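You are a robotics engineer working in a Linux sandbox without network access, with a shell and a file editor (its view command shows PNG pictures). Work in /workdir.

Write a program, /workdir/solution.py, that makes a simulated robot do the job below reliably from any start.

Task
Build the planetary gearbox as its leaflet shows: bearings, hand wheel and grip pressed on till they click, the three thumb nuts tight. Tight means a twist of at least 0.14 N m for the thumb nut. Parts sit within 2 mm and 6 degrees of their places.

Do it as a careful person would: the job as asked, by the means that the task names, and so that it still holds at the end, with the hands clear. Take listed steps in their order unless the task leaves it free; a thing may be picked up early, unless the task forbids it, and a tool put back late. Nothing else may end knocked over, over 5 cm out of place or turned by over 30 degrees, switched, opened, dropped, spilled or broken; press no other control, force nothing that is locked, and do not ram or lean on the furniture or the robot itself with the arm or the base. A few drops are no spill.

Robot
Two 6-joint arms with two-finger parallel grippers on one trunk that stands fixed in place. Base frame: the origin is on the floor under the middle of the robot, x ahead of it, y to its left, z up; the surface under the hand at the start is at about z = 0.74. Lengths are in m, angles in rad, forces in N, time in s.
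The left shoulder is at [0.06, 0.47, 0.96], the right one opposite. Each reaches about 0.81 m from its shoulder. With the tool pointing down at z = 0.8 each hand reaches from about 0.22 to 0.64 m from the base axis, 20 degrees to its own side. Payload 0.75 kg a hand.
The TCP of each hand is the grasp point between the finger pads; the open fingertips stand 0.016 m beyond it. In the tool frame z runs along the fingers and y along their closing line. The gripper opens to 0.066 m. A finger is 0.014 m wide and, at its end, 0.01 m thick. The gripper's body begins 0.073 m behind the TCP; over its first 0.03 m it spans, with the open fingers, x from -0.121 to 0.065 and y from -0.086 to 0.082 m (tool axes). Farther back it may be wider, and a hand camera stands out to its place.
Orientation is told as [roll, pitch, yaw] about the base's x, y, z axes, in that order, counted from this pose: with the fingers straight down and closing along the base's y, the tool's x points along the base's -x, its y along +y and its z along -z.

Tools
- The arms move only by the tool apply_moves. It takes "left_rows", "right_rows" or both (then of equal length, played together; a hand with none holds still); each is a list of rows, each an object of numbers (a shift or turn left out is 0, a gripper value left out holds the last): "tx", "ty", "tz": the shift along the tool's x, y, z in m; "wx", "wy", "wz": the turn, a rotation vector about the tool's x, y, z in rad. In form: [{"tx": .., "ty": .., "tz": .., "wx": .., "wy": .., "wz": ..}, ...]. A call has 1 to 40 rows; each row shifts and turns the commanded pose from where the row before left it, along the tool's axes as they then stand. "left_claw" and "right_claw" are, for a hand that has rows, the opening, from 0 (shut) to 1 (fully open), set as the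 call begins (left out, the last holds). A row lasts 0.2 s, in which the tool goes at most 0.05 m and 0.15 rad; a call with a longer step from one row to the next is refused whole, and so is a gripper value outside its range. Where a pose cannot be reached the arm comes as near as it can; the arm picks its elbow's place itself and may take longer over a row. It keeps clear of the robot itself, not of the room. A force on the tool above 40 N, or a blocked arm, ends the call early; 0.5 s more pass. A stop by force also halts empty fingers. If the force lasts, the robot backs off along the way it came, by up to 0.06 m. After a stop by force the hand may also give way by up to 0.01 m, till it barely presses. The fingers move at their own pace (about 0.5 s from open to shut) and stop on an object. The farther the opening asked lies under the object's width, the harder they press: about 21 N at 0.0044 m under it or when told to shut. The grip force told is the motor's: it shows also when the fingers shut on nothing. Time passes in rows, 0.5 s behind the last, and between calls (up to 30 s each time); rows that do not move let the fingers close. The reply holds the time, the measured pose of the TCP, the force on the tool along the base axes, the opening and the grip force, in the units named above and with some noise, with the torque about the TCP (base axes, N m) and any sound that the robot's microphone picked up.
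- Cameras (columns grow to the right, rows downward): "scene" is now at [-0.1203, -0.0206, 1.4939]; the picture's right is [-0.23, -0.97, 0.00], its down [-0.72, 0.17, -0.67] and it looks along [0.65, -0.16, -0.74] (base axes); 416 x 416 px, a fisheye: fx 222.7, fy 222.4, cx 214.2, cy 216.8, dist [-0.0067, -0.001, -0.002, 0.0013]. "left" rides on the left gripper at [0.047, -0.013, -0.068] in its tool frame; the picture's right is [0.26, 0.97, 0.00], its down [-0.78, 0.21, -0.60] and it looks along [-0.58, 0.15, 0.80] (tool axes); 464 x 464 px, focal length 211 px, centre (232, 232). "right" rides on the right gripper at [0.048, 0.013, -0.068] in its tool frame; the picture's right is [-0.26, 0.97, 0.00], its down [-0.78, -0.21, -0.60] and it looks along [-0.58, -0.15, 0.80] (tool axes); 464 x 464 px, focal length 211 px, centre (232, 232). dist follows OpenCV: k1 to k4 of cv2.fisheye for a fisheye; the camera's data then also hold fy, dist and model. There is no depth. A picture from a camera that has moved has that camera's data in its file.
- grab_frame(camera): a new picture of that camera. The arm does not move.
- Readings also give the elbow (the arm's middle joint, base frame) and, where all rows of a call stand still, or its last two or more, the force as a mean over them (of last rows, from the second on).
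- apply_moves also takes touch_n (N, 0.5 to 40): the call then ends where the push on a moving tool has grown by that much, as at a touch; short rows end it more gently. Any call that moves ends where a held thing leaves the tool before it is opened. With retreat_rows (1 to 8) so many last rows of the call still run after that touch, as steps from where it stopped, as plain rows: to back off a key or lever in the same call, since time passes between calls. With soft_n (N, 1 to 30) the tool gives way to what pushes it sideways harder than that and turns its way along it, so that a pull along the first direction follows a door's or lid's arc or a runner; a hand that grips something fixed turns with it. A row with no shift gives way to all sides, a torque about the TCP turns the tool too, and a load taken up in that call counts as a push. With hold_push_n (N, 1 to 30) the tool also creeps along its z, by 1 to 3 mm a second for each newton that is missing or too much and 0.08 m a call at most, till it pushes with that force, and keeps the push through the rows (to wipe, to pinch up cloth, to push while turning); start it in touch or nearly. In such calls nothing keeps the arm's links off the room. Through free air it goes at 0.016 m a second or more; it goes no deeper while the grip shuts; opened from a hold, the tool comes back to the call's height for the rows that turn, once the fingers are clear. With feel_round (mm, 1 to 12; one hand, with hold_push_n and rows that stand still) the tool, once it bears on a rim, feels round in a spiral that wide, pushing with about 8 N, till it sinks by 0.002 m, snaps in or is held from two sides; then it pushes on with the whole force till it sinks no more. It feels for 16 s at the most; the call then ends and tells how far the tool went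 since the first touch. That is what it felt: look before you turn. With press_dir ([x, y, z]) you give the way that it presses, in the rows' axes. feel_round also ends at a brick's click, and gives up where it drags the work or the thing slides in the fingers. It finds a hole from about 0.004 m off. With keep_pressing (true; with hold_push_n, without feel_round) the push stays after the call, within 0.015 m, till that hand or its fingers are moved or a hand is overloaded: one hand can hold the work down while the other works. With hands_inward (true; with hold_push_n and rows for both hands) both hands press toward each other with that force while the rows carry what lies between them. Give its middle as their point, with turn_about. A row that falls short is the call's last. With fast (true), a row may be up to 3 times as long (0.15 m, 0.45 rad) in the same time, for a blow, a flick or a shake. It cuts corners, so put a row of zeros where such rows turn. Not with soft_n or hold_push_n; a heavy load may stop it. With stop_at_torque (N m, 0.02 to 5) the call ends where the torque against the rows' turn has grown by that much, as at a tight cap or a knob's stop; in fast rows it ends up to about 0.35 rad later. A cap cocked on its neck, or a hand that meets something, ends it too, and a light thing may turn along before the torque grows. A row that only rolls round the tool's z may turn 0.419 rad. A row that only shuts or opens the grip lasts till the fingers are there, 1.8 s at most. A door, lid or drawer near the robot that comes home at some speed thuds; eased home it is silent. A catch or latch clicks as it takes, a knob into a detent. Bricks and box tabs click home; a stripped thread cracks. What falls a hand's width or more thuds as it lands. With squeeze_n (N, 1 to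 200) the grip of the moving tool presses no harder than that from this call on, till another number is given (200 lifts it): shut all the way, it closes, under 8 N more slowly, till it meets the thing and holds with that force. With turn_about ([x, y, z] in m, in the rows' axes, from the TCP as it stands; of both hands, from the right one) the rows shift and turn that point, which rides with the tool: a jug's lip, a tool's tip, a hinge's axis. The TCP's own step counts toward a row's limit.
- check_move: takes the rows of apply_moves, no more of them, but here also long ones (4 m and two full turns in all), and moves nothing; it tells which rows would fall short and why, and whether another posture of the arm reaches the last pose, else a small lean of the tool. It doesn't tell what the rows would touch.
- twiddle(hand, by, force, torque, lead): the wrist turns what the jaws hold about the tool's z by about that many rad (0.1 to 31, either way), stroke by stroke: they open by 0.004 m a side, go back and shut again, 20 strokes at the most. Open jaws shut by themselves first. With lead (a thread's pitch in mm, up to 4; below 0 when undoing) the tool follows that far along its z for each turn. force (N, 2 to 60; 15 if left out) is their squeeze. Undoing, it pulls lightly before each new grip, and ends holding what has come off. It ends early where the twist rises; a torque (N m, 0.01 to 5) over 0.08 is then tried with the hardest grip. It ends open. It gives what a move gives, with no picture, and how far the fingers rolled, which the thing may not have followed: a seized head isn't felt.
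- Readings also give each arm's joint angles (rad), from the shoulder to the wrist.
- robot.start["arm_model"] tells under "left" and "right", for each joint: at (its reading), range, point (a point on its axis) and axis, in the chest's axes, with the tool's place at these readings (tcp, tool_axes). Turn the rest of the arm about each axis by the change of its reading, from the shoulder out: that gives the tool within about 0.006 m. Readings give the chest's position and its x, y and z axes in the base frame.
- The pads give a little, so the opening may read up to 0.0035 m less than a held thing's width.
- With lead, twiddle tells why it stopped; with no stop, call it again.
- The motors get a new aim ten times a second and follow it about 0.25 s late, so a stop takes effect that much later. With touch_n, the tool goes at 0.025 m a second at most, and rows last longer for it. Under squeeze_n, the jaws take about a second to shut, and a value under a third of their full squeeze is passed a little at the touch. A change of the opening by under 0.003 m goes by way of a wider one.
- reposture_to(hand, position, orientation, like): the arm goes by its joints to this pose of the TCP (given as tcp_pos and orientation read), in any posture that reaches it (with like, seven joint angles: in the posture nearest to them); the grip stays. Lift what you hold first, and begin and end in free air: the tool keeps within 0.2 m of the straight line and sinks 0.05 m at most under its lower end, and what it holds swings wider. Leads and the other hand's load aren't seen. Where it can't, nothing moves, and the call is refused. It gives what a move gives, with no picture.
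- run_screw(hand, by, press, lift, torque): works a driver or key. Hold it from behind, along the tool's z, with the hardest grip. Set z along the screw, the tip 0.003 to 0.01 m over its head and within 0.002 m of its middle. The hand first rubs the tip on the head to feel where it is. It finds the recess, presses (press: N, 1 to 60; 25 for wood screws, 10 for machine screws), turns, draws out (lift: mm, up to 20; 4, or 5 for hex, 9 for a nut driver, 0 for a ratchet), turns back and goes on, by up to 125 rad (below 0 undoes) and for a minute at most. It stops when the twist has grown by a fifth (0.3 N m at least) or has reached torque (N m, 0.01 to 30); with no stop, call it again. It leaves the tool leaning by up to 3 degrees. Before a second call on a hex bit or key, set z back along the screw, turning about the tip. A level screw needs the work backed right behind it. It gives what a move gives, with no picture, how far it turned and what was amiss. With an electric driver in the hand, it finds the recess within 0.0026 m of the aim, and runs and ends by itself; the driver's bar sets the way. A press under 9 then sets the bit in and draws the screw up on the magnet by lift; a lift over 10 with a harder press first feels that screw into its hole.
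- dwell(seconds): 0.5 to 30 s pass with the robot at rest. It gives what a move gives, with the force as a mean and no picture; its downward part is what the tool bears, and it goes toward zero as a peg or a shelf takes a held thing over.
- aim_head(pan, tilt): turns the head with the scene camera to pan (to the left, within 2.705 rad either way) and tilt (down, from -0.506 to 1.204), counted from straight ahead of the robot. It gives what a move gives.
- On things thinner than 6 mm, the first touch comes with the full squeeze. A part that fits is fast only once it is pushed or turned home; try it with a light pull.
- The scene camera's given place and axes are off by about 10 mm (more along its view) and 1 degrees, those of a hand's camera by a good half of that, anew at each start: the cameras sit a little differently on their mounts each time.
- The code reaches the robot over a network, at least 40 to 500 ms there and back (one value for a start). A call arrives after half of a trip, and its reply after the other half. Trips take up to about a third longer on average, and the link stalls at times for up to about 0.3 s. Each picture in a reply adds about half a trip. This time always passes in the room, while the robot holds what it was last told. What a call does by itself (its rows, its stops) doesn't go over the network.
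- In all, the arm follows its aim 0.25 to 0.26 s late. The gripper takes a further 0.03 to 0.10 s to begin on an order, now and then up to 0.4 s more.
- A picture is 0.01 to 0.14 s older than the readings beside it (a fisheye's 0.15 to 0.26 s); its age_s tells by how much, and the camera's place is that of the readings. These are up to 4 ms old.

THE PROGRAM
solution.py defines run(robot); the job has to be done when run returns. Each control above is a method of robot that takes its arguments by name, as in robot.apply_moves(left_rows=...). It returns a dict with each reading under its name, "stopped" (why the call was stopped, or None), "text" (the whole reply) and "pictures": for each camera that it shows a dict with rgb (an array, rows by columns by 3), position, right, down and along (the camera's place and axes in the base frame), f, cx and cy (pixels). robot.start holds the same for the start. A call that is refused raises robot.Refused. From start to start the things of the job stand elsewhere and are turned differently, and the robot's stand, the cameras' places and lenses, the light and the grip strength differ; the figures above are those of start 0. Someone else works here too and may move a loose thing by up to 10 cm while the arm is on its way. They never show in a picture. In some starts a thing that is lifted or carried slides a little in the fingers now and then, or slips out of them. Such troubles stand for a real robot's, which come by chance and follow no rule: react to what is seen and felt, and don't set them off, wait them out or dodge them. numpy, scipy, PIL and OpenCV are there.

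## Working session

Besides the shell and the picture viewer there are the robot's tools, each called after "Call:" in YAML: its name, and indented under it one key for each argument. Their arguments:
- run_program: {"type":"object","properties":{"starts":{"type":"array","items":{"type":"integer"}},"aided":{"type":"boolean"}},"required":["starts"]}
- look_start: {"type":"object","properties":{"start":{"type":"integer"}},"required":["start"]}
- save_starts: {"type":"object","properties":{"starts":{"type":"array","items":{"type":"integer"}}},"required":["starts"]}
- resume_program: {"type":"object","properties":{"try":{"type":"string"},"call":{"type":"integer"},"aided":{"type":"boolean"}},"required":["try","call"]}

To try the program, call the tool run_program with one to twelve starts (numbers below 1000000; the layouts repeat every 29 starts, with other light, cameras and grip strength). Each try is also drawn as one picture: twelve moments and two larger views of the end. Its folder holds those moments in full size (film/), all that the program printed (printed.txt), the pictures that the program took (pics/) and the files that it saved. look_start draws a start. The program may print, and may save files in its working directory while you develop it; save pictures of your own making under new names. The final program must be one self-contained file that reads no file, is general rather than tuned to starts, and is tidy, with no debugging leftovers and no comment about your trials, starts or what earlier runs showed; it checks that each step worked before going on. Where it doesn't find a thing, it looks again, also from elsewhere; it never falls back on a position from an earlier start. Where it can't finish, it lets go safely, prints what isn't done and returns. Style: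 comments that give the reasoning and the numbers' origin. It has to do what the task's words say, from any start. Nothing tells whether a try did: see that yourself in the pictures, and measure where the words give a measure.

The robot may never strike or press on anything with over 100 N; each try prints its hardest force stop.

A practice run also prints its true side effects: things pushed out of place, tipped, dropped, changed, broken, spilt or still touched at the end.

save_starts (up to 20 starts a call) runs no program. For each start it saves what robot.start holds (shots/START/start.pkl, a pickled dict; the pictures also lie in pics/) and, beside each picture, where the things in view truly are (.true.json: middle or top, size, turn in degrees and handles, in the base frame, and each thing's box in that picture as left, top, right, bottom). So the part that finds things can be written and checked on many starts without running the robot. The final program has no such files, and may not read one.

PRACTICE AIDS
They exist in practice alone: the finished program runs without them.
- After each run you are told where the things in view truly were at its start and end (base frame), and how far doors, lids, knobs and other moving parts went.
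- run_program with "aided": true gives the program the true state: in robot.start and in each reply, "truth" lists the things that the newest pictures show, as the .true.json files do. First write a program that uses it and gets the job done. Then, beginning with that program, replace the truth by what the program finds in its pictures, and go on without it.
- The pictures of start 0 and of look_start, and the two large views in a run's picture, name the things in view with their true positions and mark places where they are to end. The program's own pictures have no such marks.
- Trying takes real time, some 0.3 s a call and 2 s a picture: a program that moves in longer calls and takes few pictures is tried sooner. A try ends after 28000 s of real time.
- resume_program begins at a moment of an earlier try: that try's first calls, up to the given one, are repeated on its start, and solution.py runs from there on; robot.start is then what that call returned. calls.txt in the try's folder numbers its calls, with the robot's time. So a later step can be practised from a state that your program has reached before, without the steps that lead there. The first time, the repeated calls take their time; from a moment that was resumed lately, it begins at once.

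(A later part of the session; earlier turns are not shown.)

View /workdir/v/m_scene0.png

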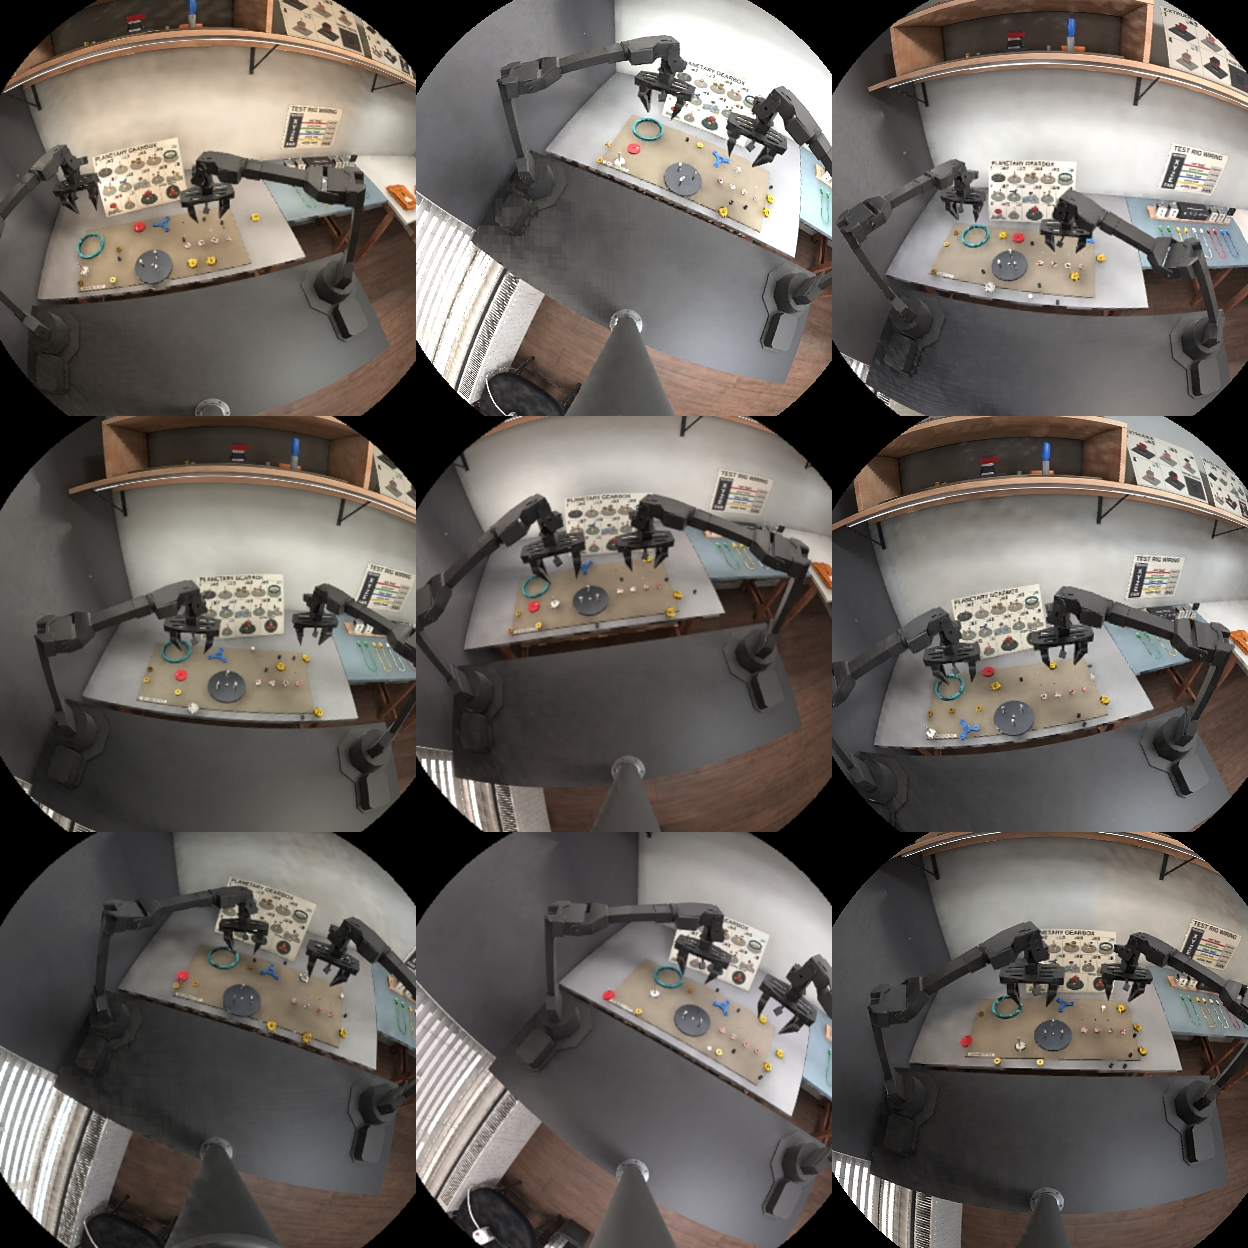

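View /workdir/v/m_left0.png

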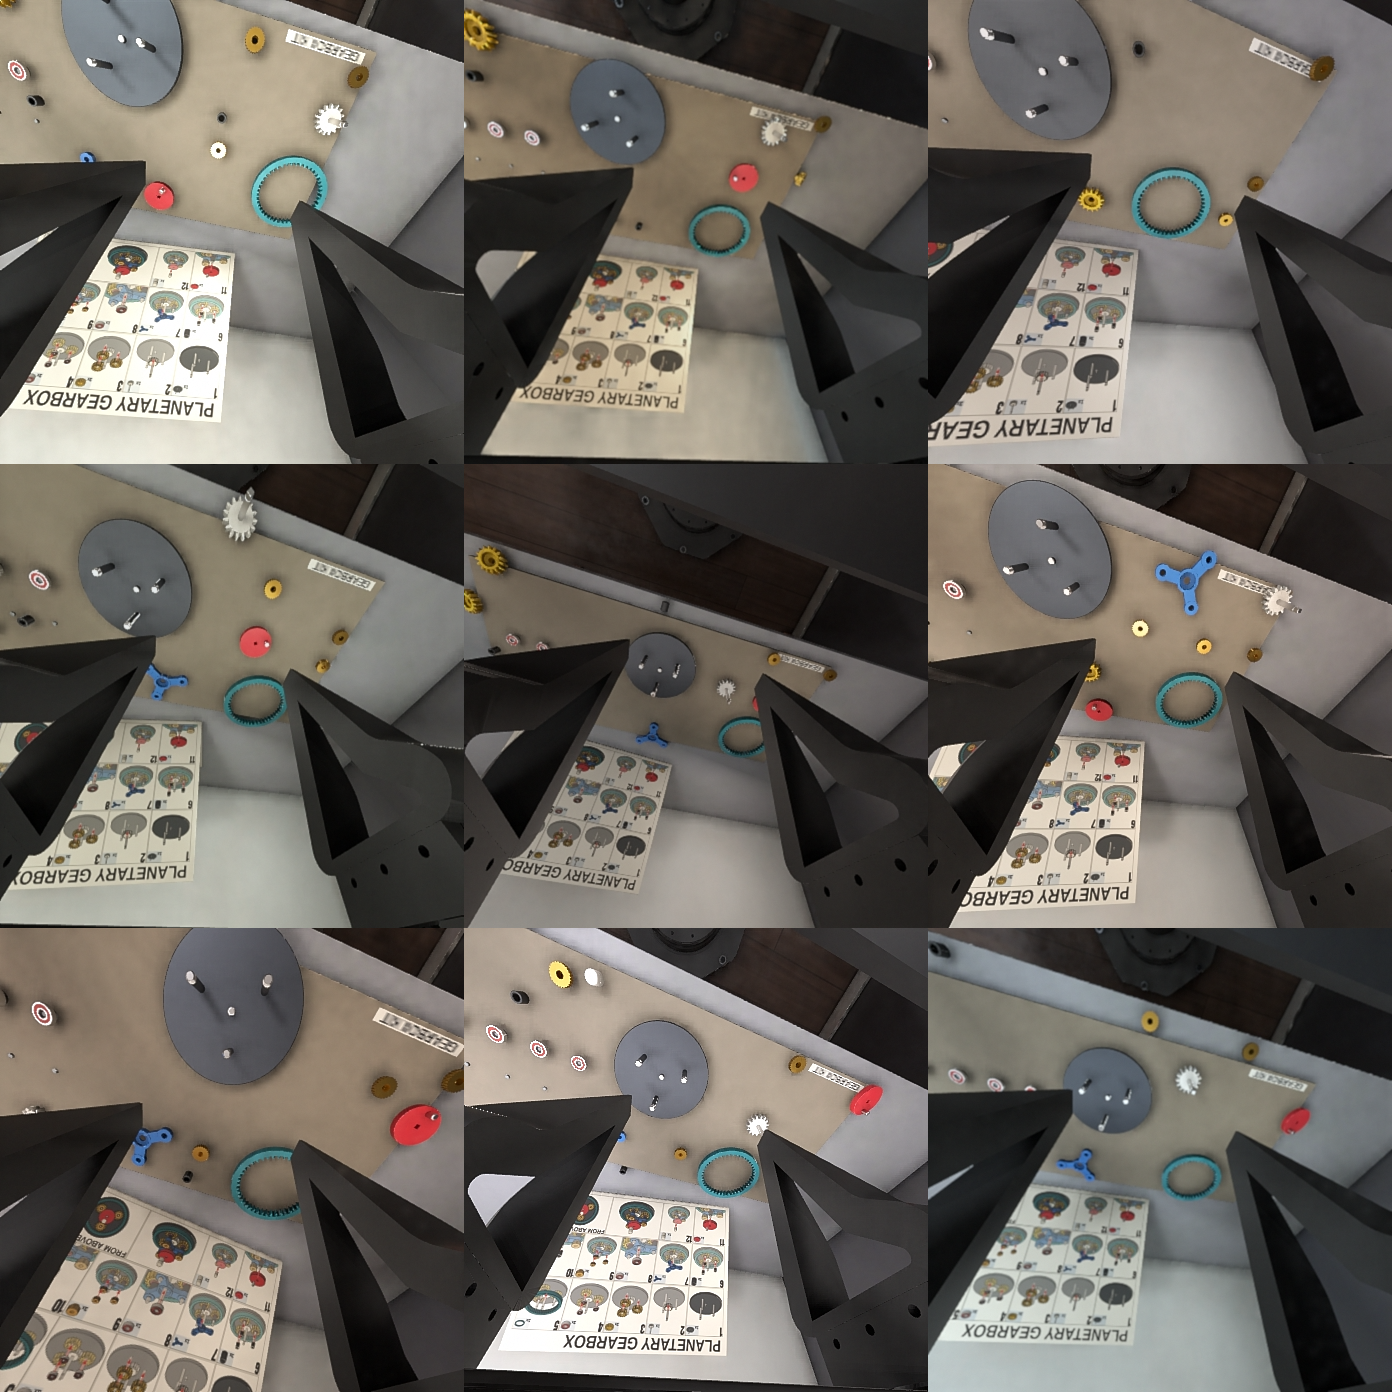

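View /workdir/v/m_right0.png

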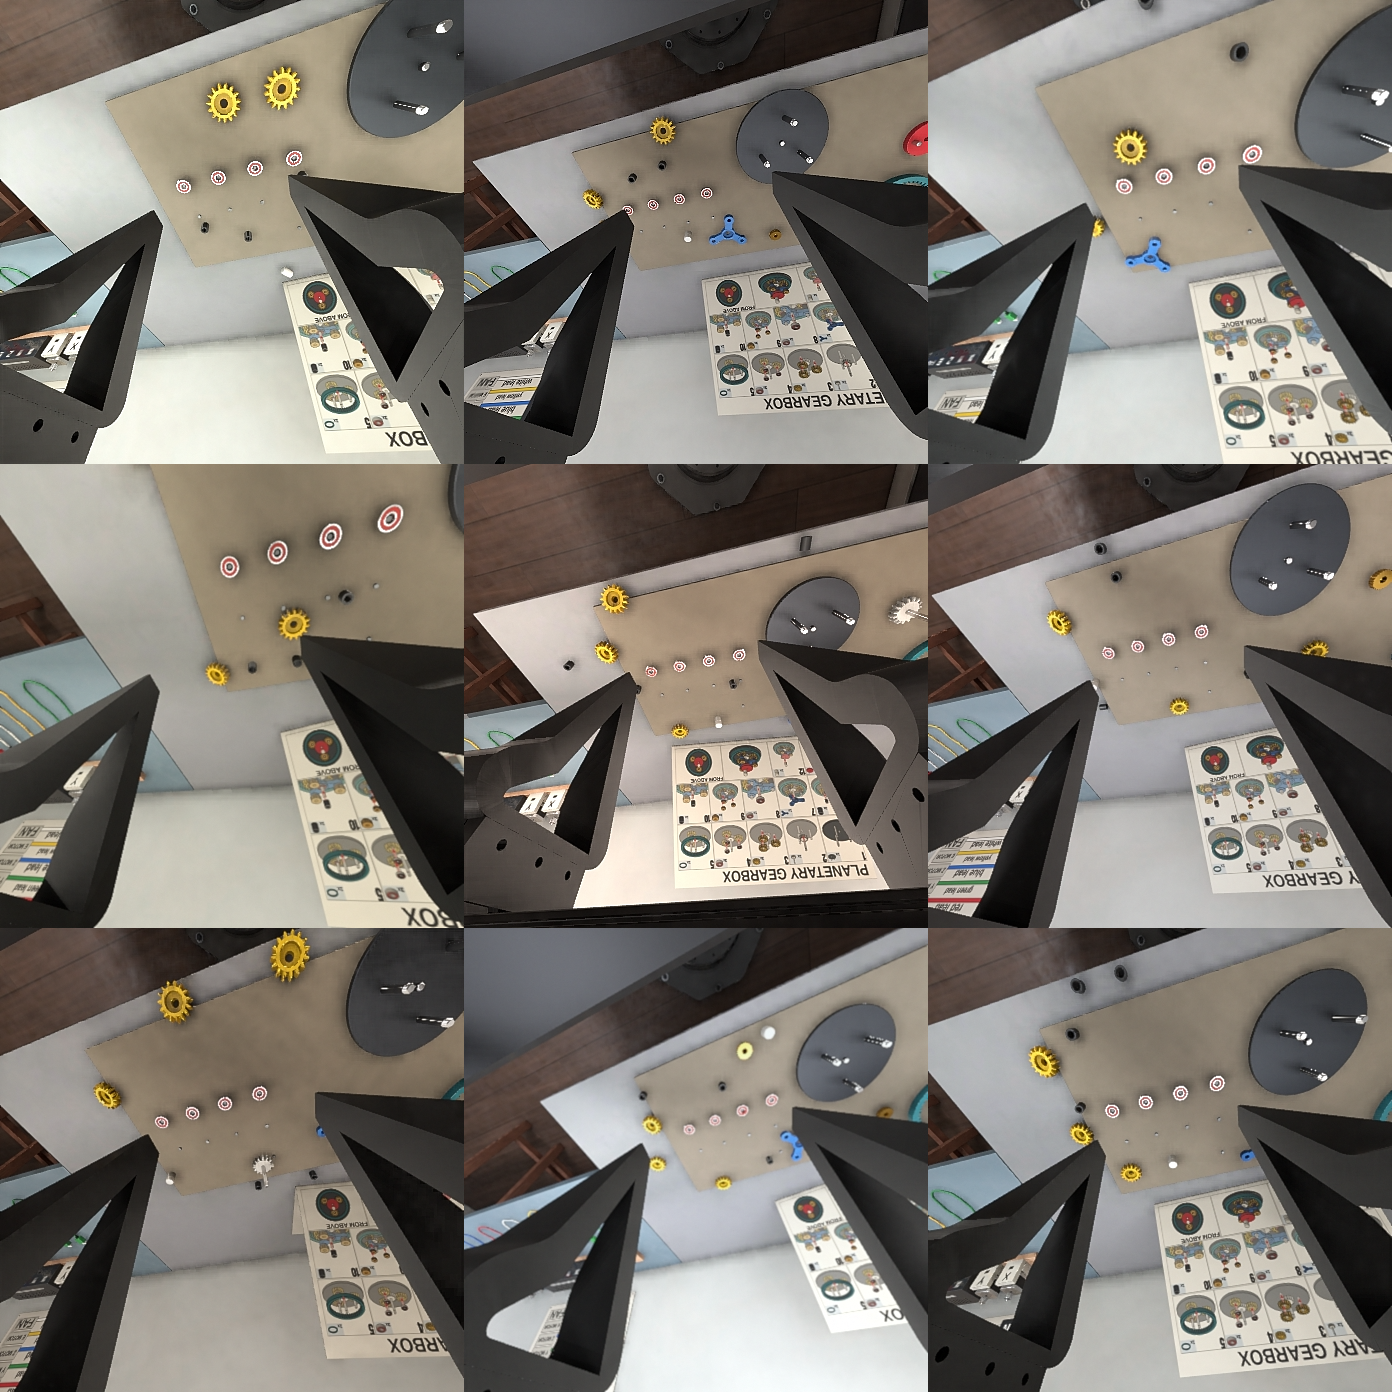

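```bash
cd /workdir && cat > lib0.py <<'E'
import numpy as np, pickle, os
from scipy.spatial.transform import Rotation as Rot
R0=np.diag([-1.,1,-1])
def ori(rpy): return Rot.from_euler('xyz',rpy).as_matrix()@R0
class Arm:
    def __init__(s,robot,side):
        s.r=robot; s.side=side; s.last=robot.start
        s.p,s.R=s.read()
    def read(s):
        return np.array(s.last[s.side+'_tcp_pos']),ori(s.last[s.side+'_orientation'])
    def rows(s,p,R,step=0.04,rstep=0.12):
        w=Rot.from_matrix(s.R.T@R).as_rotvec(); d=p-s.p
        n=max(1,int(np.ceil(max(np.linalg.norm(d)/step,np.linalg.norm(w)/rstep))))
        rows=[];Rc=s.R
        for i in range(n):
            t=Rc.T@d/n
            rows.append(dict(tx=t[0],ty=t[1],tz=t[2],wx=w[0]/n,wy=w[1]/n,wz=w[2]/n))
            Rc=Rc@Rot.from_rotvec(w/n).as_matrix()
        return [{k:float(v) for k,v in r.items()} for r in rows]
    def go(s,p,R,claw=None,step=0.04,**kw):
        p=np.array(p,float)
        a={s.side+'_rows':s.rows(p,R,step)}
        if claw is not None:a[s.side+'_claw']=claw
        s.last=s.r.apply_moves(**a,**kw); s.p,s.R=p,R
        q,Q=s.read()
        print(s.side,'cmd',p.round(4),'err mm',((q-p)*1e3).round(1),'rot deg',np.degrees(Rot.from_matrix(Q@R.T).as_rotvec()).round(2),s.last['stopped'],'F',s.last[s.side+'_ft_force'],'t',s.last['time'])
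        return s.last
E
cat > solution.py <<'E'
import sys,os
print(os.getcwd(), os.listdir('.'))
sys.path.insert(0,'/workdir')
from lib0 import *
def run(robot):
    L=Arm(robot,'left'); Rr=Arm(robot,'right')
    print([m for m in dir(robot) if not m.startswith('_')])
    r=Rr.go([0.35,-0.3,1.0],ori([0,0,0]))
    print(r['text']); print(r.keys(), r['pictures'].keys())
    for z in (1.0,0.93,0.86):
        for y in (0.33,0.25,0.17,0.09,0.01):
            L.go([0.60,y,z],ori([0,-0.55,-0.25]))
            r=robot.grab_frame(camera='left')
    print(r['text']); print(r.keys(), r['pictures'].keys())
E
```

```text
(no output)
```

Call:
run_program:
  starts: [0]
  aided: true

```text
start 0: the program ran to its end; ended at 36 s after 31 calls; force stops 0; side effects: none; picture: runs/003_start0/film.png
truly, at the start (base frame, m): gearbox base middle [0.337, 0.11, 0.778], turned -1.0 degrees; sun gear middle [0.359, 0.411, 0.782], turned -165.0 degrees; planet gear middle [0.498, -0.356, 0.747], turned -103.0 degrees; planet gear middle [0.317, -0.112, 0.755], turned 61.0 degrees; planet gear middle [0.32, -0.041, 0.755], turned 6.0 degrees; ring gear middle [0.488, 0.398, 0.755], turned 21.0 degrees; three-armed carrier middle [0.536, 0.051, 0.753], turned 113.0 degrees; spacer middle [0.395, 0.252, 0.756], turned 24.0 degrees; spacer middle [0.494, -0.198, 0.756], turned 85.0 degrees; spacer middle [0.532, -0.127, 0.756], turned -100.0 degrees; spacer middle [0.439, -0.023, 0.756], turned 71.0 degrees; ball bearing middle [0.405, -0.034, 0.758], turned -89.0 degrees; ball bearing middle [0.405, -0.09, 0.758], turned -89.0 degrees; ball bearing middle [0.406, -0.146, 0.758], turned -89.0 degrees; ball bearing middle [0.407, -0.202, 0.758], turned -89.0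 degrees; thumb nut middle [0.442, 0.256, 0.755], turned 124.0 degrees
truly, at the end (base frame, m): gearbox base middle [0.337, 0.11, 0.778], turned -1.0 degrees; sun gear middle [0.359, 0.411, 0.782], turned -165.0 degrees; planet gear middle [0.498, -0.356, 0.747], turned -103.0 degrees; planet gear middle [0.317, -0.112, 0.755], turned 61.0 degrees; planet gear middle [0.32, -0.041, 0.755], turned 6.0 degrees; ring gear middle [0.488, 0.398, 0.755], turned 21.0 degrees; three-armed carrier middle [0.536, 0.051, 0.753], turned 113.0 degrees; spacer middle [0.439, -0.023, 0.756], turned 71.0 degrees; ball bearing middle [0.405, -0.034, 0.758], turned -89.0 degrees; ball bearing middle [0.405, -0.09, 0.758], turned -89.0 degrees; ball bearing middle [0.406, -0.146, 0.758], turned -89.0 degrees; ball bearing middle [0.407, -0.202, 0.758], turned -89.0 degrees; thumb nut middle [0.302, 0.425, 0.755], turned -122.0 degrees; thumb nut middle [0.299, 0.274, 0.755], turned -89.0 degrees; hand wheel middle [0.551, 0.164, 0.759], turned 157.0 degrees; crank grip middle [0.657, -0.068, 0.748], turned -52.0 degrees
0.536, -0.038, 0.0, 1.831, 0.005, 1.367, 0.532]
right_elbow: [0.1017, -0.4443, 1.2599]
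right joints allow a turn about the tool's z of: [2.443, -3.491]
chest position: [0.0, 0.0, 0.9601]
chest axes: [[1.0, 0.0, 0.0], [0.0, 1.0, 0.0], [0.0, 0.0, 1.0]]
head pan, tilt: [-0.234, 0.834]
dict_keys(['stopped', 'text', 'time', 'left_tcp_pos', 'left_orientation', 'left_ft_force', 'left_ft_torque', 'left_grip_width', 'left_grip_force', 'left_joint angles', 'left_elbow', 'right_tcp_pos', 'right_orientation', 'right_ft_force', 'right_ft_torque', 'right_grip_width', 'right_grip_force', 'right_joint angles', 'right_elbow', "right joints allow a turn about the tool's z of", 'chest position', 'chest axes', 'head pan, tilt', 'truth', 'pictures']) dict_keys([])
left cmd [0.6  0.33 1.  ] err mm [-4.2  0.5  0.9] rot deg [0.01 0.83 0.23] None F [-16.4, 4.4, -3.3] t 3.8
left cmd [0.6  0.25 1.  ] err mm [-1.4  2.1  1. ] rot deg [-0.12 -0.09  0.05] None F [-17.5, 7.4, -4.8] t 6.0
left cmd [0.6  0.17 1.  ] err mm [-0.2  1.9  1.5] rot deg [ 0.08 -0.08  0.12] None F [-19.4, 12.5, -6.9] t 8.1
left cmd [0.6  0.09 1.  ] err mm [0.2 1.3 1.7] rot deg [ 0.06  0.22 -0.11] None F [-20.3, 15.5, -6.2] t 10.2
left cmd [0.6  0.01 1.  ] err mm [ 1.  74.2  4.8] rot deg [-0.44 -0.36  0.25] None F [-0.9, 1.9, 1.8] t 12.0
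left cmd [0.6  0.33 0.93] err mm [ -1.4  72.8 -13.8] rot deg [-0.28  1.72 -0.01] None F [17.6, -1.6, -2.1] t 15.5
left cmd [0.6  0.25 0.93] err mm [-2.5 77.4  2.6] rot deg [-0.43  0.11  0.07] None F [-15.3, 4.8, -2.2] t 17.6
left cmd [0.6  0.17 0.93] err mm [-2.4 77.3  1.9] rot deg [-0.33  0.08  0.13] None F [-15.4, 7.5, -1.5] t 19.5
left cmd [0.6  0.09 0.93] err mm [-2.5 77.8  1.7] rot deg [-0.07  0.14  0.05] None F [-17.7, 11.7, -2.6] t 21.6
left cmd [0.6  0.01 0.93] err mm [-2.1 76.6  2.1] rot deg [ 0.03  0.11 -0.06] None F [-21.5, 17.9, -3.8] t 23.6
left cmd [0.6  0.33 0.86] err mm [ -3.6  72.9 -14. ] rot deg [-0.28  1.72 -0.07] None F [16.5, -2.5, -4.2] t 26.9
left cmd [0.6  0.25 0.86] err mm [-2.5 76.1  2.2] rot deg [-0.45 -0.    0.13] None F [-14.7, 4.7, 0.2] t 29.0
left cmd [0.6  0.17 0.86] err mm [-2.7 76.9  2.4] rot deg [-0.33  0.08  0.13] None F [-13.7, 7.5, 1.9] t 30.9
left cmd [0.6  0.09 0.86] err mm [-1.6 77.9  2.4] rot deg [-0.14  0.04  0.02] None F [-15.9, 11.5, 0.6] t 33.1
left cmd [0.6  0.01 0.86] err mm [-2.3 78.2  1.4] rot deg [0.03 0.11 0.06] None F [-17.7, 15.6, 0.6] t 35.0
taken
dict_keys(['stopped', 'text', 'taken', 'truth', 'pictures']) dict_keys(['left'])
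```

```bash
cd /workdir && ls runs/003_start0 runs/003_start0/pics | head -60; head -c 1500 runs/003_start0/printed.txt; head -8 runs/003_start0/calls.txt | cut -c1-300; cat > tile.py <<'E'
import sys,numpy as np,cv2
# tile.py out cols scale rot files...
out,cols,sc,rot=sys.argv[1],int(sys.argv[2]),float(sys.argv[3]),int(sys.argv[4])
ims=[cv2.imread(f) for f in sys.argv[5:]]
ims=[cv2.resize(i[::-1,::-1] if rot else i,None,fx=sc,fy=sc,interpolation=cv2.INTER_CUBIC if sc>=1 else cv2.INTER_AREA) for i in ims]
h=max(i.shape[0] for i in ims);w=max(i.shape[1] for i in ims)
ims=[cv2.copyMakeBorder(i,0,h-i.shape[0],0,w-i.shape[1],0) for i in ims]
import os
for i,f in zip(ims,sys.argv[5:]): cv2.putText(i,os.path.basename(f)[:-4],(3,12),0,0.45,(0,255,0),1)
while len(ims)%cols: ims.append(np.zeros_like(ims[0]))
cv2.imwrite(out,np.vstack([np.hstack(ims[r:r+cols]) for r in range(0,len(ims),cols)]))
E
python3 tile.py v/a.png 5 0.6 1 runs/003_start0/pics/*left.png
```

```text
runs/003_start0:
calls.txt
film
film.png
pics
printed.txt
solution.py

runs/003_start0/pics:
000_left.json
000_left.png
000_right.json
000_right.png
000_scene.json
000_scene.png
003_left.json
003_left.png
006_left.json
006_left.png
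008_left.json
008_left.png
010_left.json
010_left.png
013_left.json
013_left.png
015_left.json
015_left.png
018_left.json
018_left.png
020_left.json
020_left.png
022_left.json
022_left.png
025_left.json
025_left.png
027_left.json
027_left.png
030_left.json
030_left.png
032_left.json
032_left.png
034_left.json
034_left.png
037_left.json
037_left.png
/workdir/runs/003_start0 ['.link', 'solution.py', 'printed.txt', 'pics']
['Refused', 'start']
right cmd [ 0.35 -0.3   1.  ] err mm [-0.5  2.7 -3.7] rot deg [-0.29  0.97  0.12] None F [11.9, 7.8, 3.1] t 1.7
time: 1.7
left_tcp_pos: [0.3996, 0.2672, 1.0515]
left_orientation: [0.005, 0.011, -0.002]
left_ft_force: [0.3, -1.0, 0.3]
left_ft_torque: [0.05, 0.02, 0.04]
left_grip_width: 0.0661
left_grip_force: 0.1
left_joint angles: [0.538, 0.131, 0.0, 1.436, 0.002, 1.588, 0.536]
left_elbow: [0.144, 0.4203, 1.2511]
right_tcp_pos: [0.3495, -0.2973, 0.9963]
right_orientation: [-0.005, 0.017, 0.002]
right_ft_force: [11.9, 7.8, 3.1]
right_ft_torque: [-0.17, 0.33, 0.01]
right_grip_width: 0.066
right_grip_force: 0.0
right_joint angles: [0.536, -0.038, 0.0, 1.831, 0.005, 1.367, 0.532]
right_elbow: [0.1017, -0.4443, 1.2599]
right joints allow a turn about the tool's z of: [2.443, -3.491]
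chest position: [0.0, 0.0, 0.9601]
chest axes: [[1.0, 0.0, 0.0], [0.0, 1.0, 0.0], [0.0, 0.0, 1.0]]
head pan, tilt: [-0.234, 0.834]
dict_keys(['stopped', 'text', 'time', 'left_tcp_pos', 'left_orientation', 'left_ft_force', 'left_ft_torque', 'left_grip_width', 'left_grip_force', 'left_joint angles', 'left_elbow', 'right_tcp_pos', 'right_orientation', 'right_ft_force', 'right_ft_torque', 'right_grip_width', 'right_grip_force', 'right_joint angles', 'right_elbow', "right joints allow a turn about the tool's z of", 'chest position', 'chest axes', 'head pan, tilt', 'truth', 'pictures']) dict_keys([])
left cmd [0.6  1 1.7 s apply_moves
2 3.8 s apply_moves
3 4.2 s grab_frame
4 6.0 s apply_moves
5 6.3 s grab_frame
6 8.1 s apply_moves
7 8.4 s grab_frame
8 10.2 s apply_moves
```

View /workdir/v/a.png

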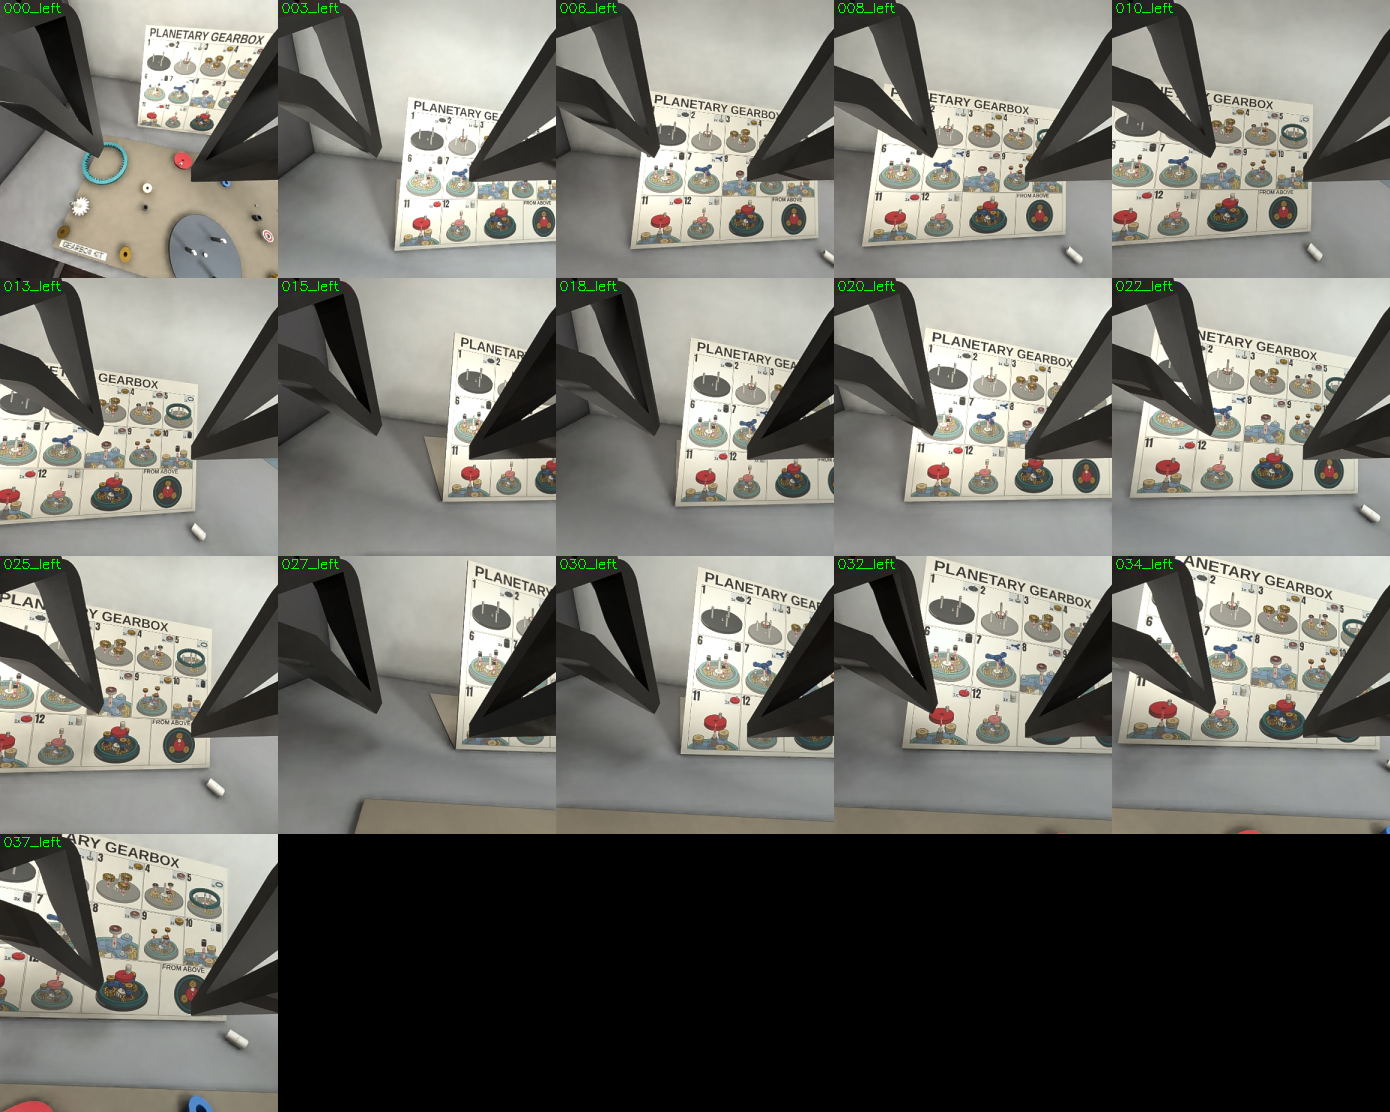

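```bash
cd /workdir && python3 - <<'E'
import cv2,numpy as np
def c(n,x0,y0,x1,y1,s=3):
    im=cv2.imread(f'runs/003_start0/pics/{n}_left.png')[::-1,::-1]
    return cv2.resize(im[y0:y1,x0:x1],None,fx=s,fy=s,interpolation=cv2.INTER_LANCZOS4)
a=c('032',110,10,464,330,3.5);cv2.imwrite('v/a.png',a)
a=c('037',0,0,400,320,3.5);cv2.imwrite('v/b.png',a)
E
```

```text
(no output)
```

View /workdir/v/a.png

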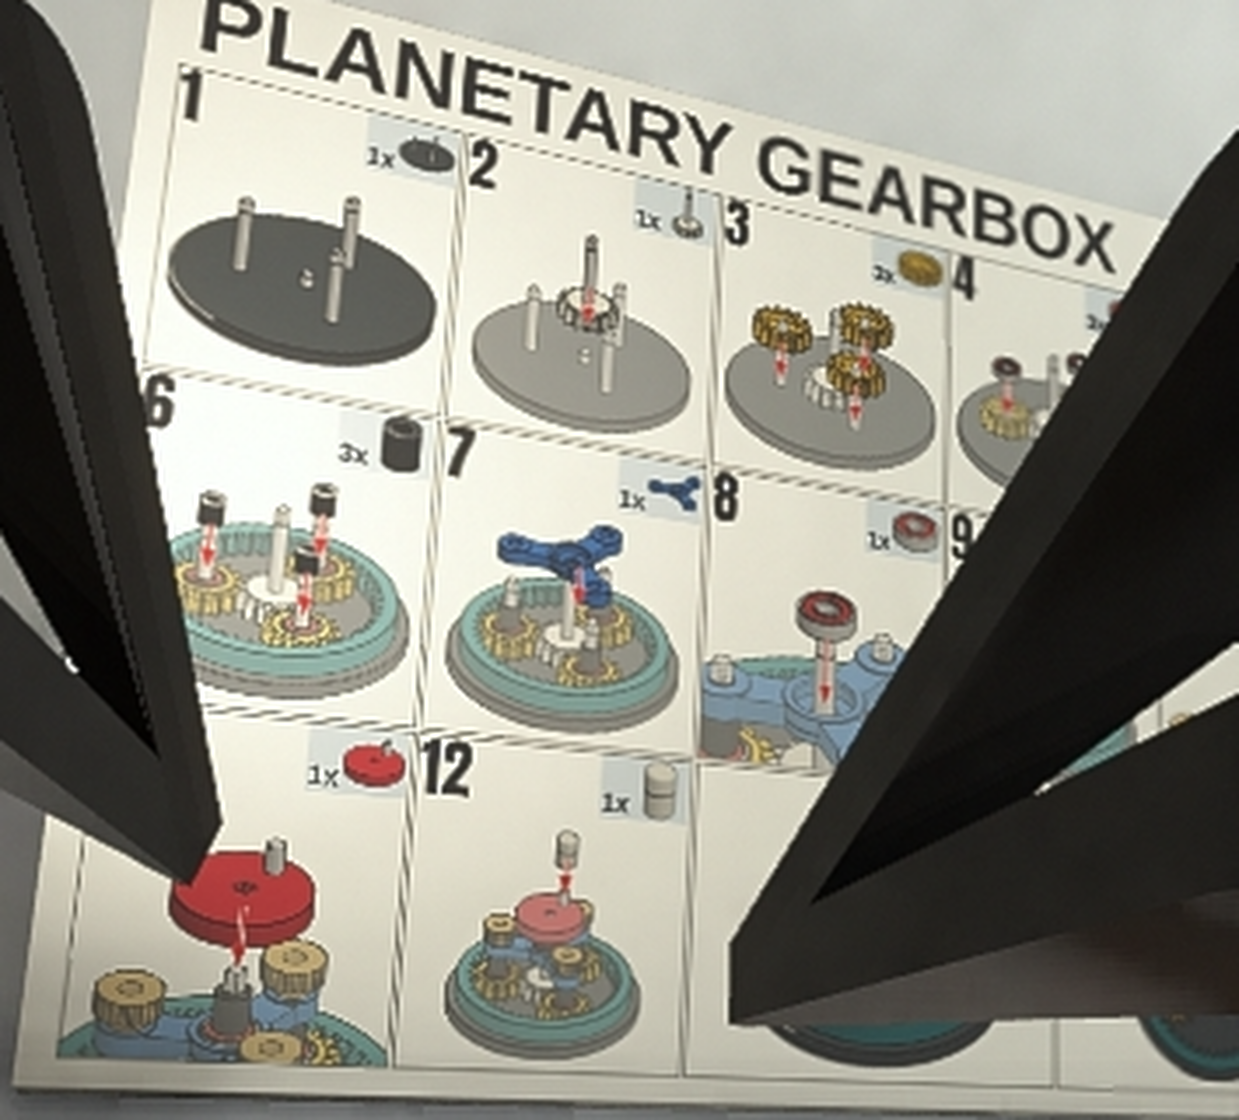

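View /workdir/v/b.png

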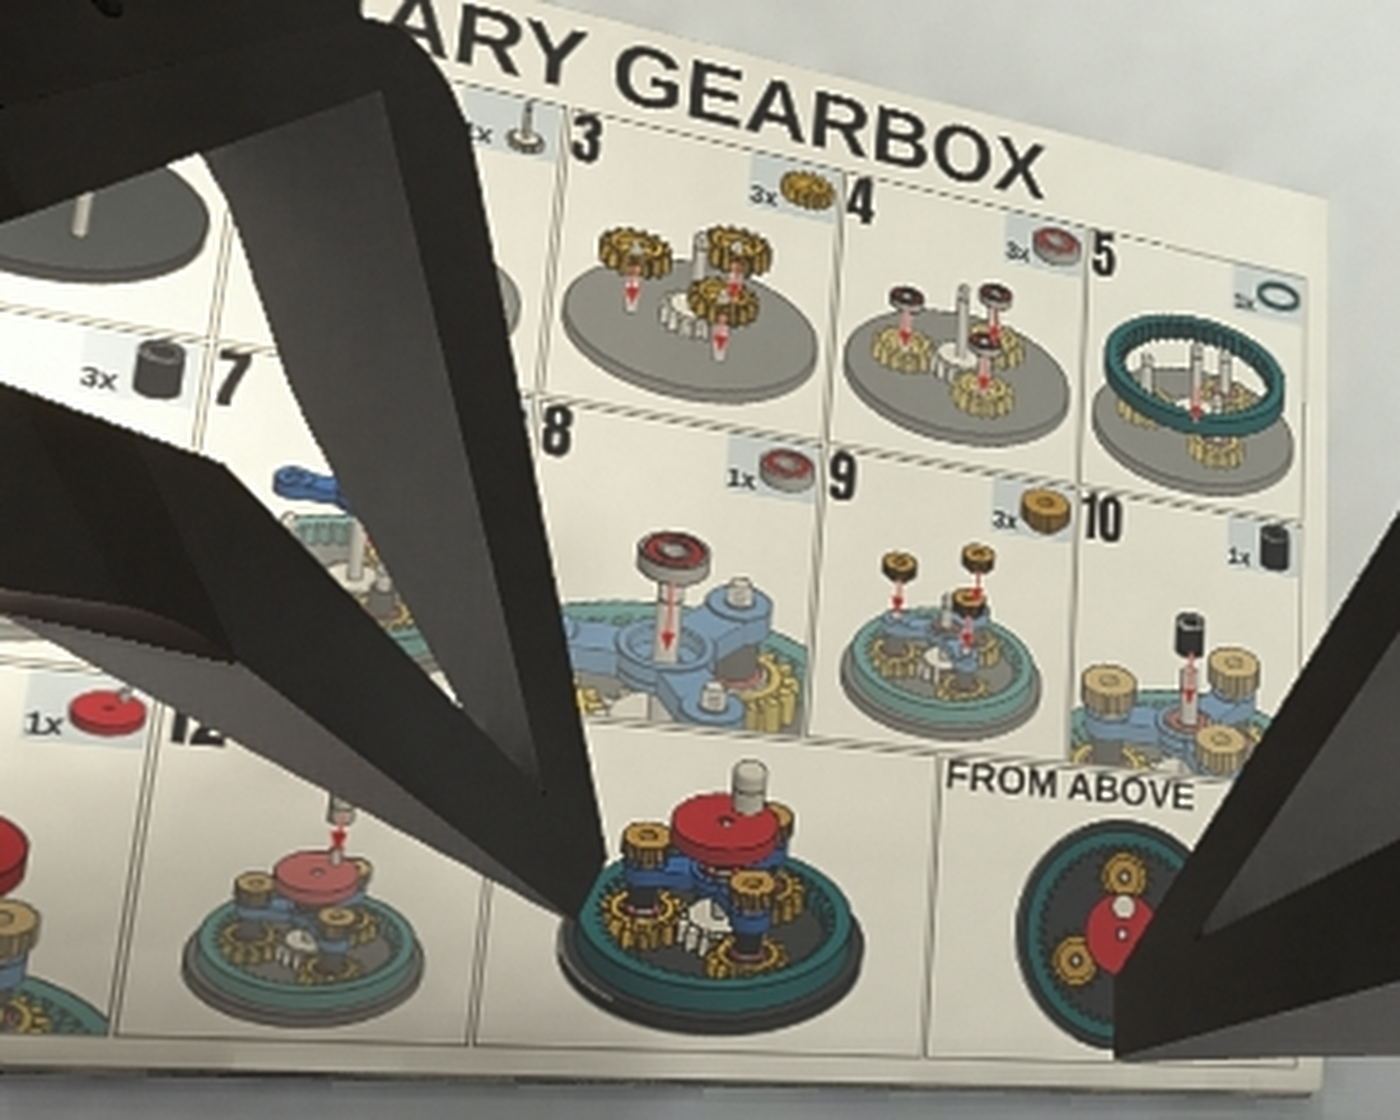

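```bash
cd /workdir
cat > kin.py <<'E'
import numpy as np
from scipy.spatial.transform import Rotation as Rot
R0=np.diag([-1.,1,-1])
def ori(rpy): return Rot.from_euler('xyz',rpy).as_matrix()@R0
def rx(a): c,s=np.cos(a),np.sin(a); return np.array([[1,0,0],[0,c,-s],[0,s,c]])
def ry(a): c,s=np.cos(a),np.sin(a); return np.array([[c,0,s],[0,1,0],[-s,0,c]])
def rz(a): c,s=np.cos(a),np.sin(a); return np.array([[c,-s,0],[s,c,0],[0,0,1]])
SG={'left':-1,'right':1}
LT=0.1997
def shoulder(side): return np.array([0.06,-0.47*SG[side],0.96])
# q: 6 joints (dummy removed)
def fk(side,q,frames=False):
    s=SG[side]; p=shoulder(side)
    R1=rz(s*q[0]); R2=R1@ry(q[1]); e=p+R2@np.array([0.06,0,0.3])
    R3=R2@ry(q[2]); w=e+R3@np.array([0,0,0.3])
    R4=R3@rz(s*q[3]); R5=R4@ry(q[4]); R6=R5@rz(s*q[5])
    t=w+R6[:,2]*LT
    if frames:
        pts=np.array([p,p,e,w,w,w]); ax=np.array([s*R1[:,2],R2[:,1],R3[:,1],s*R4[:,2],R5[:,1],s*R6[:,2]])
        return t,R6,pts,ax
    return t,R6
def jac(side,q):
    t,R,pts,ax=fk(side,q,True)
    return np.vstack([np.cross(ax,t-pts).T,ax.T])
LU=np.hypot(0.06,0.3); AU=np.arctan2(0.06,0.3)
def ik(side,t,R,near=None):
    s=SG[side]; w=t-R[:,2]*LT-shoulder(side)
    az=np.arctan2(w[1],w[0]); r=np.hypot(w[0],w[1]); d=np.hypot(r,w[2])
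    c=(d*d-LU*LU-0.09)/(2*LU*0.3)
    if abs(c)>1: return None
    e=np.arccos(c)
    a=np.arctan2(r,w[2])-np.arctan2(0.3*np.sin(e),LU+0.3*np.cos(e))
    q1=a-AU; q2=e+AU
    M=(rz(az)@ry(q1+q2)).T@R
    q4=np.arccos(np.clip(M[2,2],-1,1)); q3=np.arctan2(M[1,2],M[0,2]); q5=np.arctan2(M[2,1],-M[2,0])
    return np.array([s*az,q1,q2,s*q3,q4,s*q5])
def jq(r,side):
    q=r[side+'_joint angles']; return np.array([q[0],q[1],q[3],q[4],q[5],q[6]])
E
cat > lib1.py <<'E'
from kin import *
import pickle
class Log:
    def __init__(s,robot):
        s.r=robot; s.log=[('start',{},s.strip(robot.start))]; s.last=robot.start; s.start=robot.start; s.Refused=robot.Refused
        s.cmd={a:s.read(a) for a in SG}
    def strip(s,r): return r
    def read(s,a): return np.array(s.last[a+'_tcp_pos']),ori(s.last[a+'_orientation'])
    def call(s,name,**kw):
        r=getattr(s.r,name)(**kw)
        if 'left_tcp_pos' in r: s.last=r
        s.log.append((name,dict(kw,cmd=dict(s.cmd),last=s.last if name=='grab_frame' else None),r)); return r
    def save(s): pickle.dump(s.log,open('log.pkl','wb'))
    def rows(s,a,p,R,step=0.04,rstep=0.12):
        p0,Ra=s.cmd[a]
        w=Rot.from_matrix(Ra.T@R).as_rotvec(); d=p-p0
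        n=max(1,int(np.ceil(max(np.linalg.norm(d)/step,np.linalg.norm(w)/rstep))))
        rows=[];Rc=Ra
        for i in range(n):
            t=Rc.T@d/n
            rows.append(dict(tx=t[0],ty=t[1],tz=t[2],wx=w[0]/n,wy=w[1]/n,wz=w[2]/n))
            Rc=Rc@Rot.from_rotvec(w/n).as_matrix()
        return [{k:float(v) for k,v in r.items()} for r in rows]
    def go(s,a,p,R,claw=None,step=0.04,**kw):
        p=np.array(p,float)
        assert ik(a,p,R) is not None,('unreachable',p)
        k={a+'_rows':s.rows(a,p,R,step)}
        if claw is not None:k[a+'_claw']=claw
        s.cmd[a]=(p,R)
        return s.call('apply_moves',**k,**kw)
    def pic(s,c): return s.call('grab_frame',camera=c)
def facing(a,p,pitch=0.,turn=0.):
    d=np.array(p)-shoulder(a); az=np.arctan2(d[1],d[0])
    return rz(az)@ry(-pitch)@R0@rz(turn)
E
python3 - <<'E'
from kin import *
import pickle
for i in range(4):
  d=pickle.load(open(f'/workdir/shots/{i}/start.pkl','rb'))
  for a in SG:
    q=np.array(d['arm_model'][a]['at'])[[0,1,3,4,5,6]]
    t,R=fk(a,q); print((t-d[a+'_tcp_pos']).round(4),np.degrees(Rot.from_matrix(R@ori(d[a+'_orientation']).T).as_rotvec()).round(2),(ik(a,t,R)-q).round(5))
    c=d['pictures'][a]; print('   cam',(R.T@(c['position']-t)).round(4),(R.T@c['right']).round(3),(R.T@c['down']).round(3),(R.T@c['along']).round(3),c['f'],c['cx'])
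E
cat > solution.py <<'E'
import sys,time
sys.path.insert(0,'/workdir')
from lib1 import *
def run(robot):
    t0=time.time()
    g=Log(robot); rng=np.random.default_rng(0)
    T=robot.start['truth']
    base=[t for t in T if t['name']=='gearbox base'][0]['centre']
    for a in SG:
        p=np.array([0.4,-0.25*SG[a],1.0]); g.go(a,p,facing(a,p))
    # friction and creep
    for a in SG:
        for k in range(5):
            p=np.array([rng.uniform(.3,.5),-SG[a]*rng.uniform(.15,.4),rng.uniform(.88,.98)]); R=facing(a,p,rng.uniform(0,.4),rng.uniform(-1,1))
            g.go(a,p,R); g.call('dwell',seconds=0.5); g.call('dwell',seconds=2); g.call('dwell',seconds=5)
            q=ik(a,p,R)
            for j in range(14):
                q=q+rng.normal(size=6)*rng.choice([0.003,0.008,0.02]); g.go(a,*fk(a,q))
        p=np.array([0.35,-0.4*SG[a],1.0]); g.go(a,p,facing(a,p))
    print('friction',time.time()-t0,g.last['time'],len(g.log))
    g.save()
E
```

```text
[ 0.0004 -0.0003 -0.0001] [-0.05 -0.01 -0.  ] [ 0.  0. -0. -0.  0.  0.]
   cam [ 0.0482 -0.0117 -0.0693] [ 0.257  0.966 -0.001] [-0.775  0.206 -0.598] [-0.578  0.154  0.802] 210.9 232.0
[ 0.0001  0.0002 -0.0002] [-0.02  0.01  0.01] [ 0. -0.  0. -0. -0.  0.]
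   cam [ 0.0479  0.0116 -0.0677] [-0.256  0.967 -0.001] [-0.775 -0.206 -0.598] [-0.578 -0.152  0.802] 210.9 232.0
[ 0.0003 -0.0003 -0.0001] [-0.02  0.05 -0.03] [ 0.  0.  0. -0. -0.  0.]
   cam [ 0.0485 -0.0125 -0.069 ] [0.257 0.966 0.   ] [-0.775  0.206 -0.597] [-0.577  0.153  0.802] 210.9 232.0
[ 0.      0.0004 -0.0002] [0.07 0.02 0.03] [ 0. -0.  0.  0. -0.  0.]
   cam [ 0.0471  0.0123 -0.0677] [-0.257  0.967  0.   ] [-0.775 -0.206 -0.598] [-0.578 -0.153  0.802] 210.9 232.0
[ 0.0004 -0.0002  0.0001] [ 0.01  0.05 -0.1 ] [ 0. -0.  0.  0. -0.  0.]
   cam [ 0.048  -0.0118 -0.0687] [0.257 0.966 0.001] [-0.775  0.207 -0.597] [-0.577  0.153  0.802] 210.9 232.0
[ 0.0004  0.     -0.0004] [-0.05 -0.01  0.02] [ 0. -0.  0.  0. -0.  0.]
   cam [ 0.0482  0.0121 -0.0678] [-0.257  0.966  0.001] [-0.775 -0.206 -0.597] [-0.577 -0.154  0.802] 210.9 232.0
[ 0.0003 -0.0004 -0.0001] [0.   0.03 0.02] [-0. -0.  0.  0.  0. -0.]
   cam [ 0.0476 -0.0127 -0.0687] [0.256 0.967 0.   ] [-0.776  0.206 -0.597] [-0.577  0.152  0.803] 210.9 232.0
[0.0002 0.     0.    ] [-0.06  0.05  0.08] [ 0. -0. -0. -0.  0.  0.]
   cam [ 0.0482  0.0127 -0.0676] [-0.257  0.966  0.001] [-0.776 -0.206 -0.597] [-0.576 -0.154  0.803] 210.9 232.0
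```

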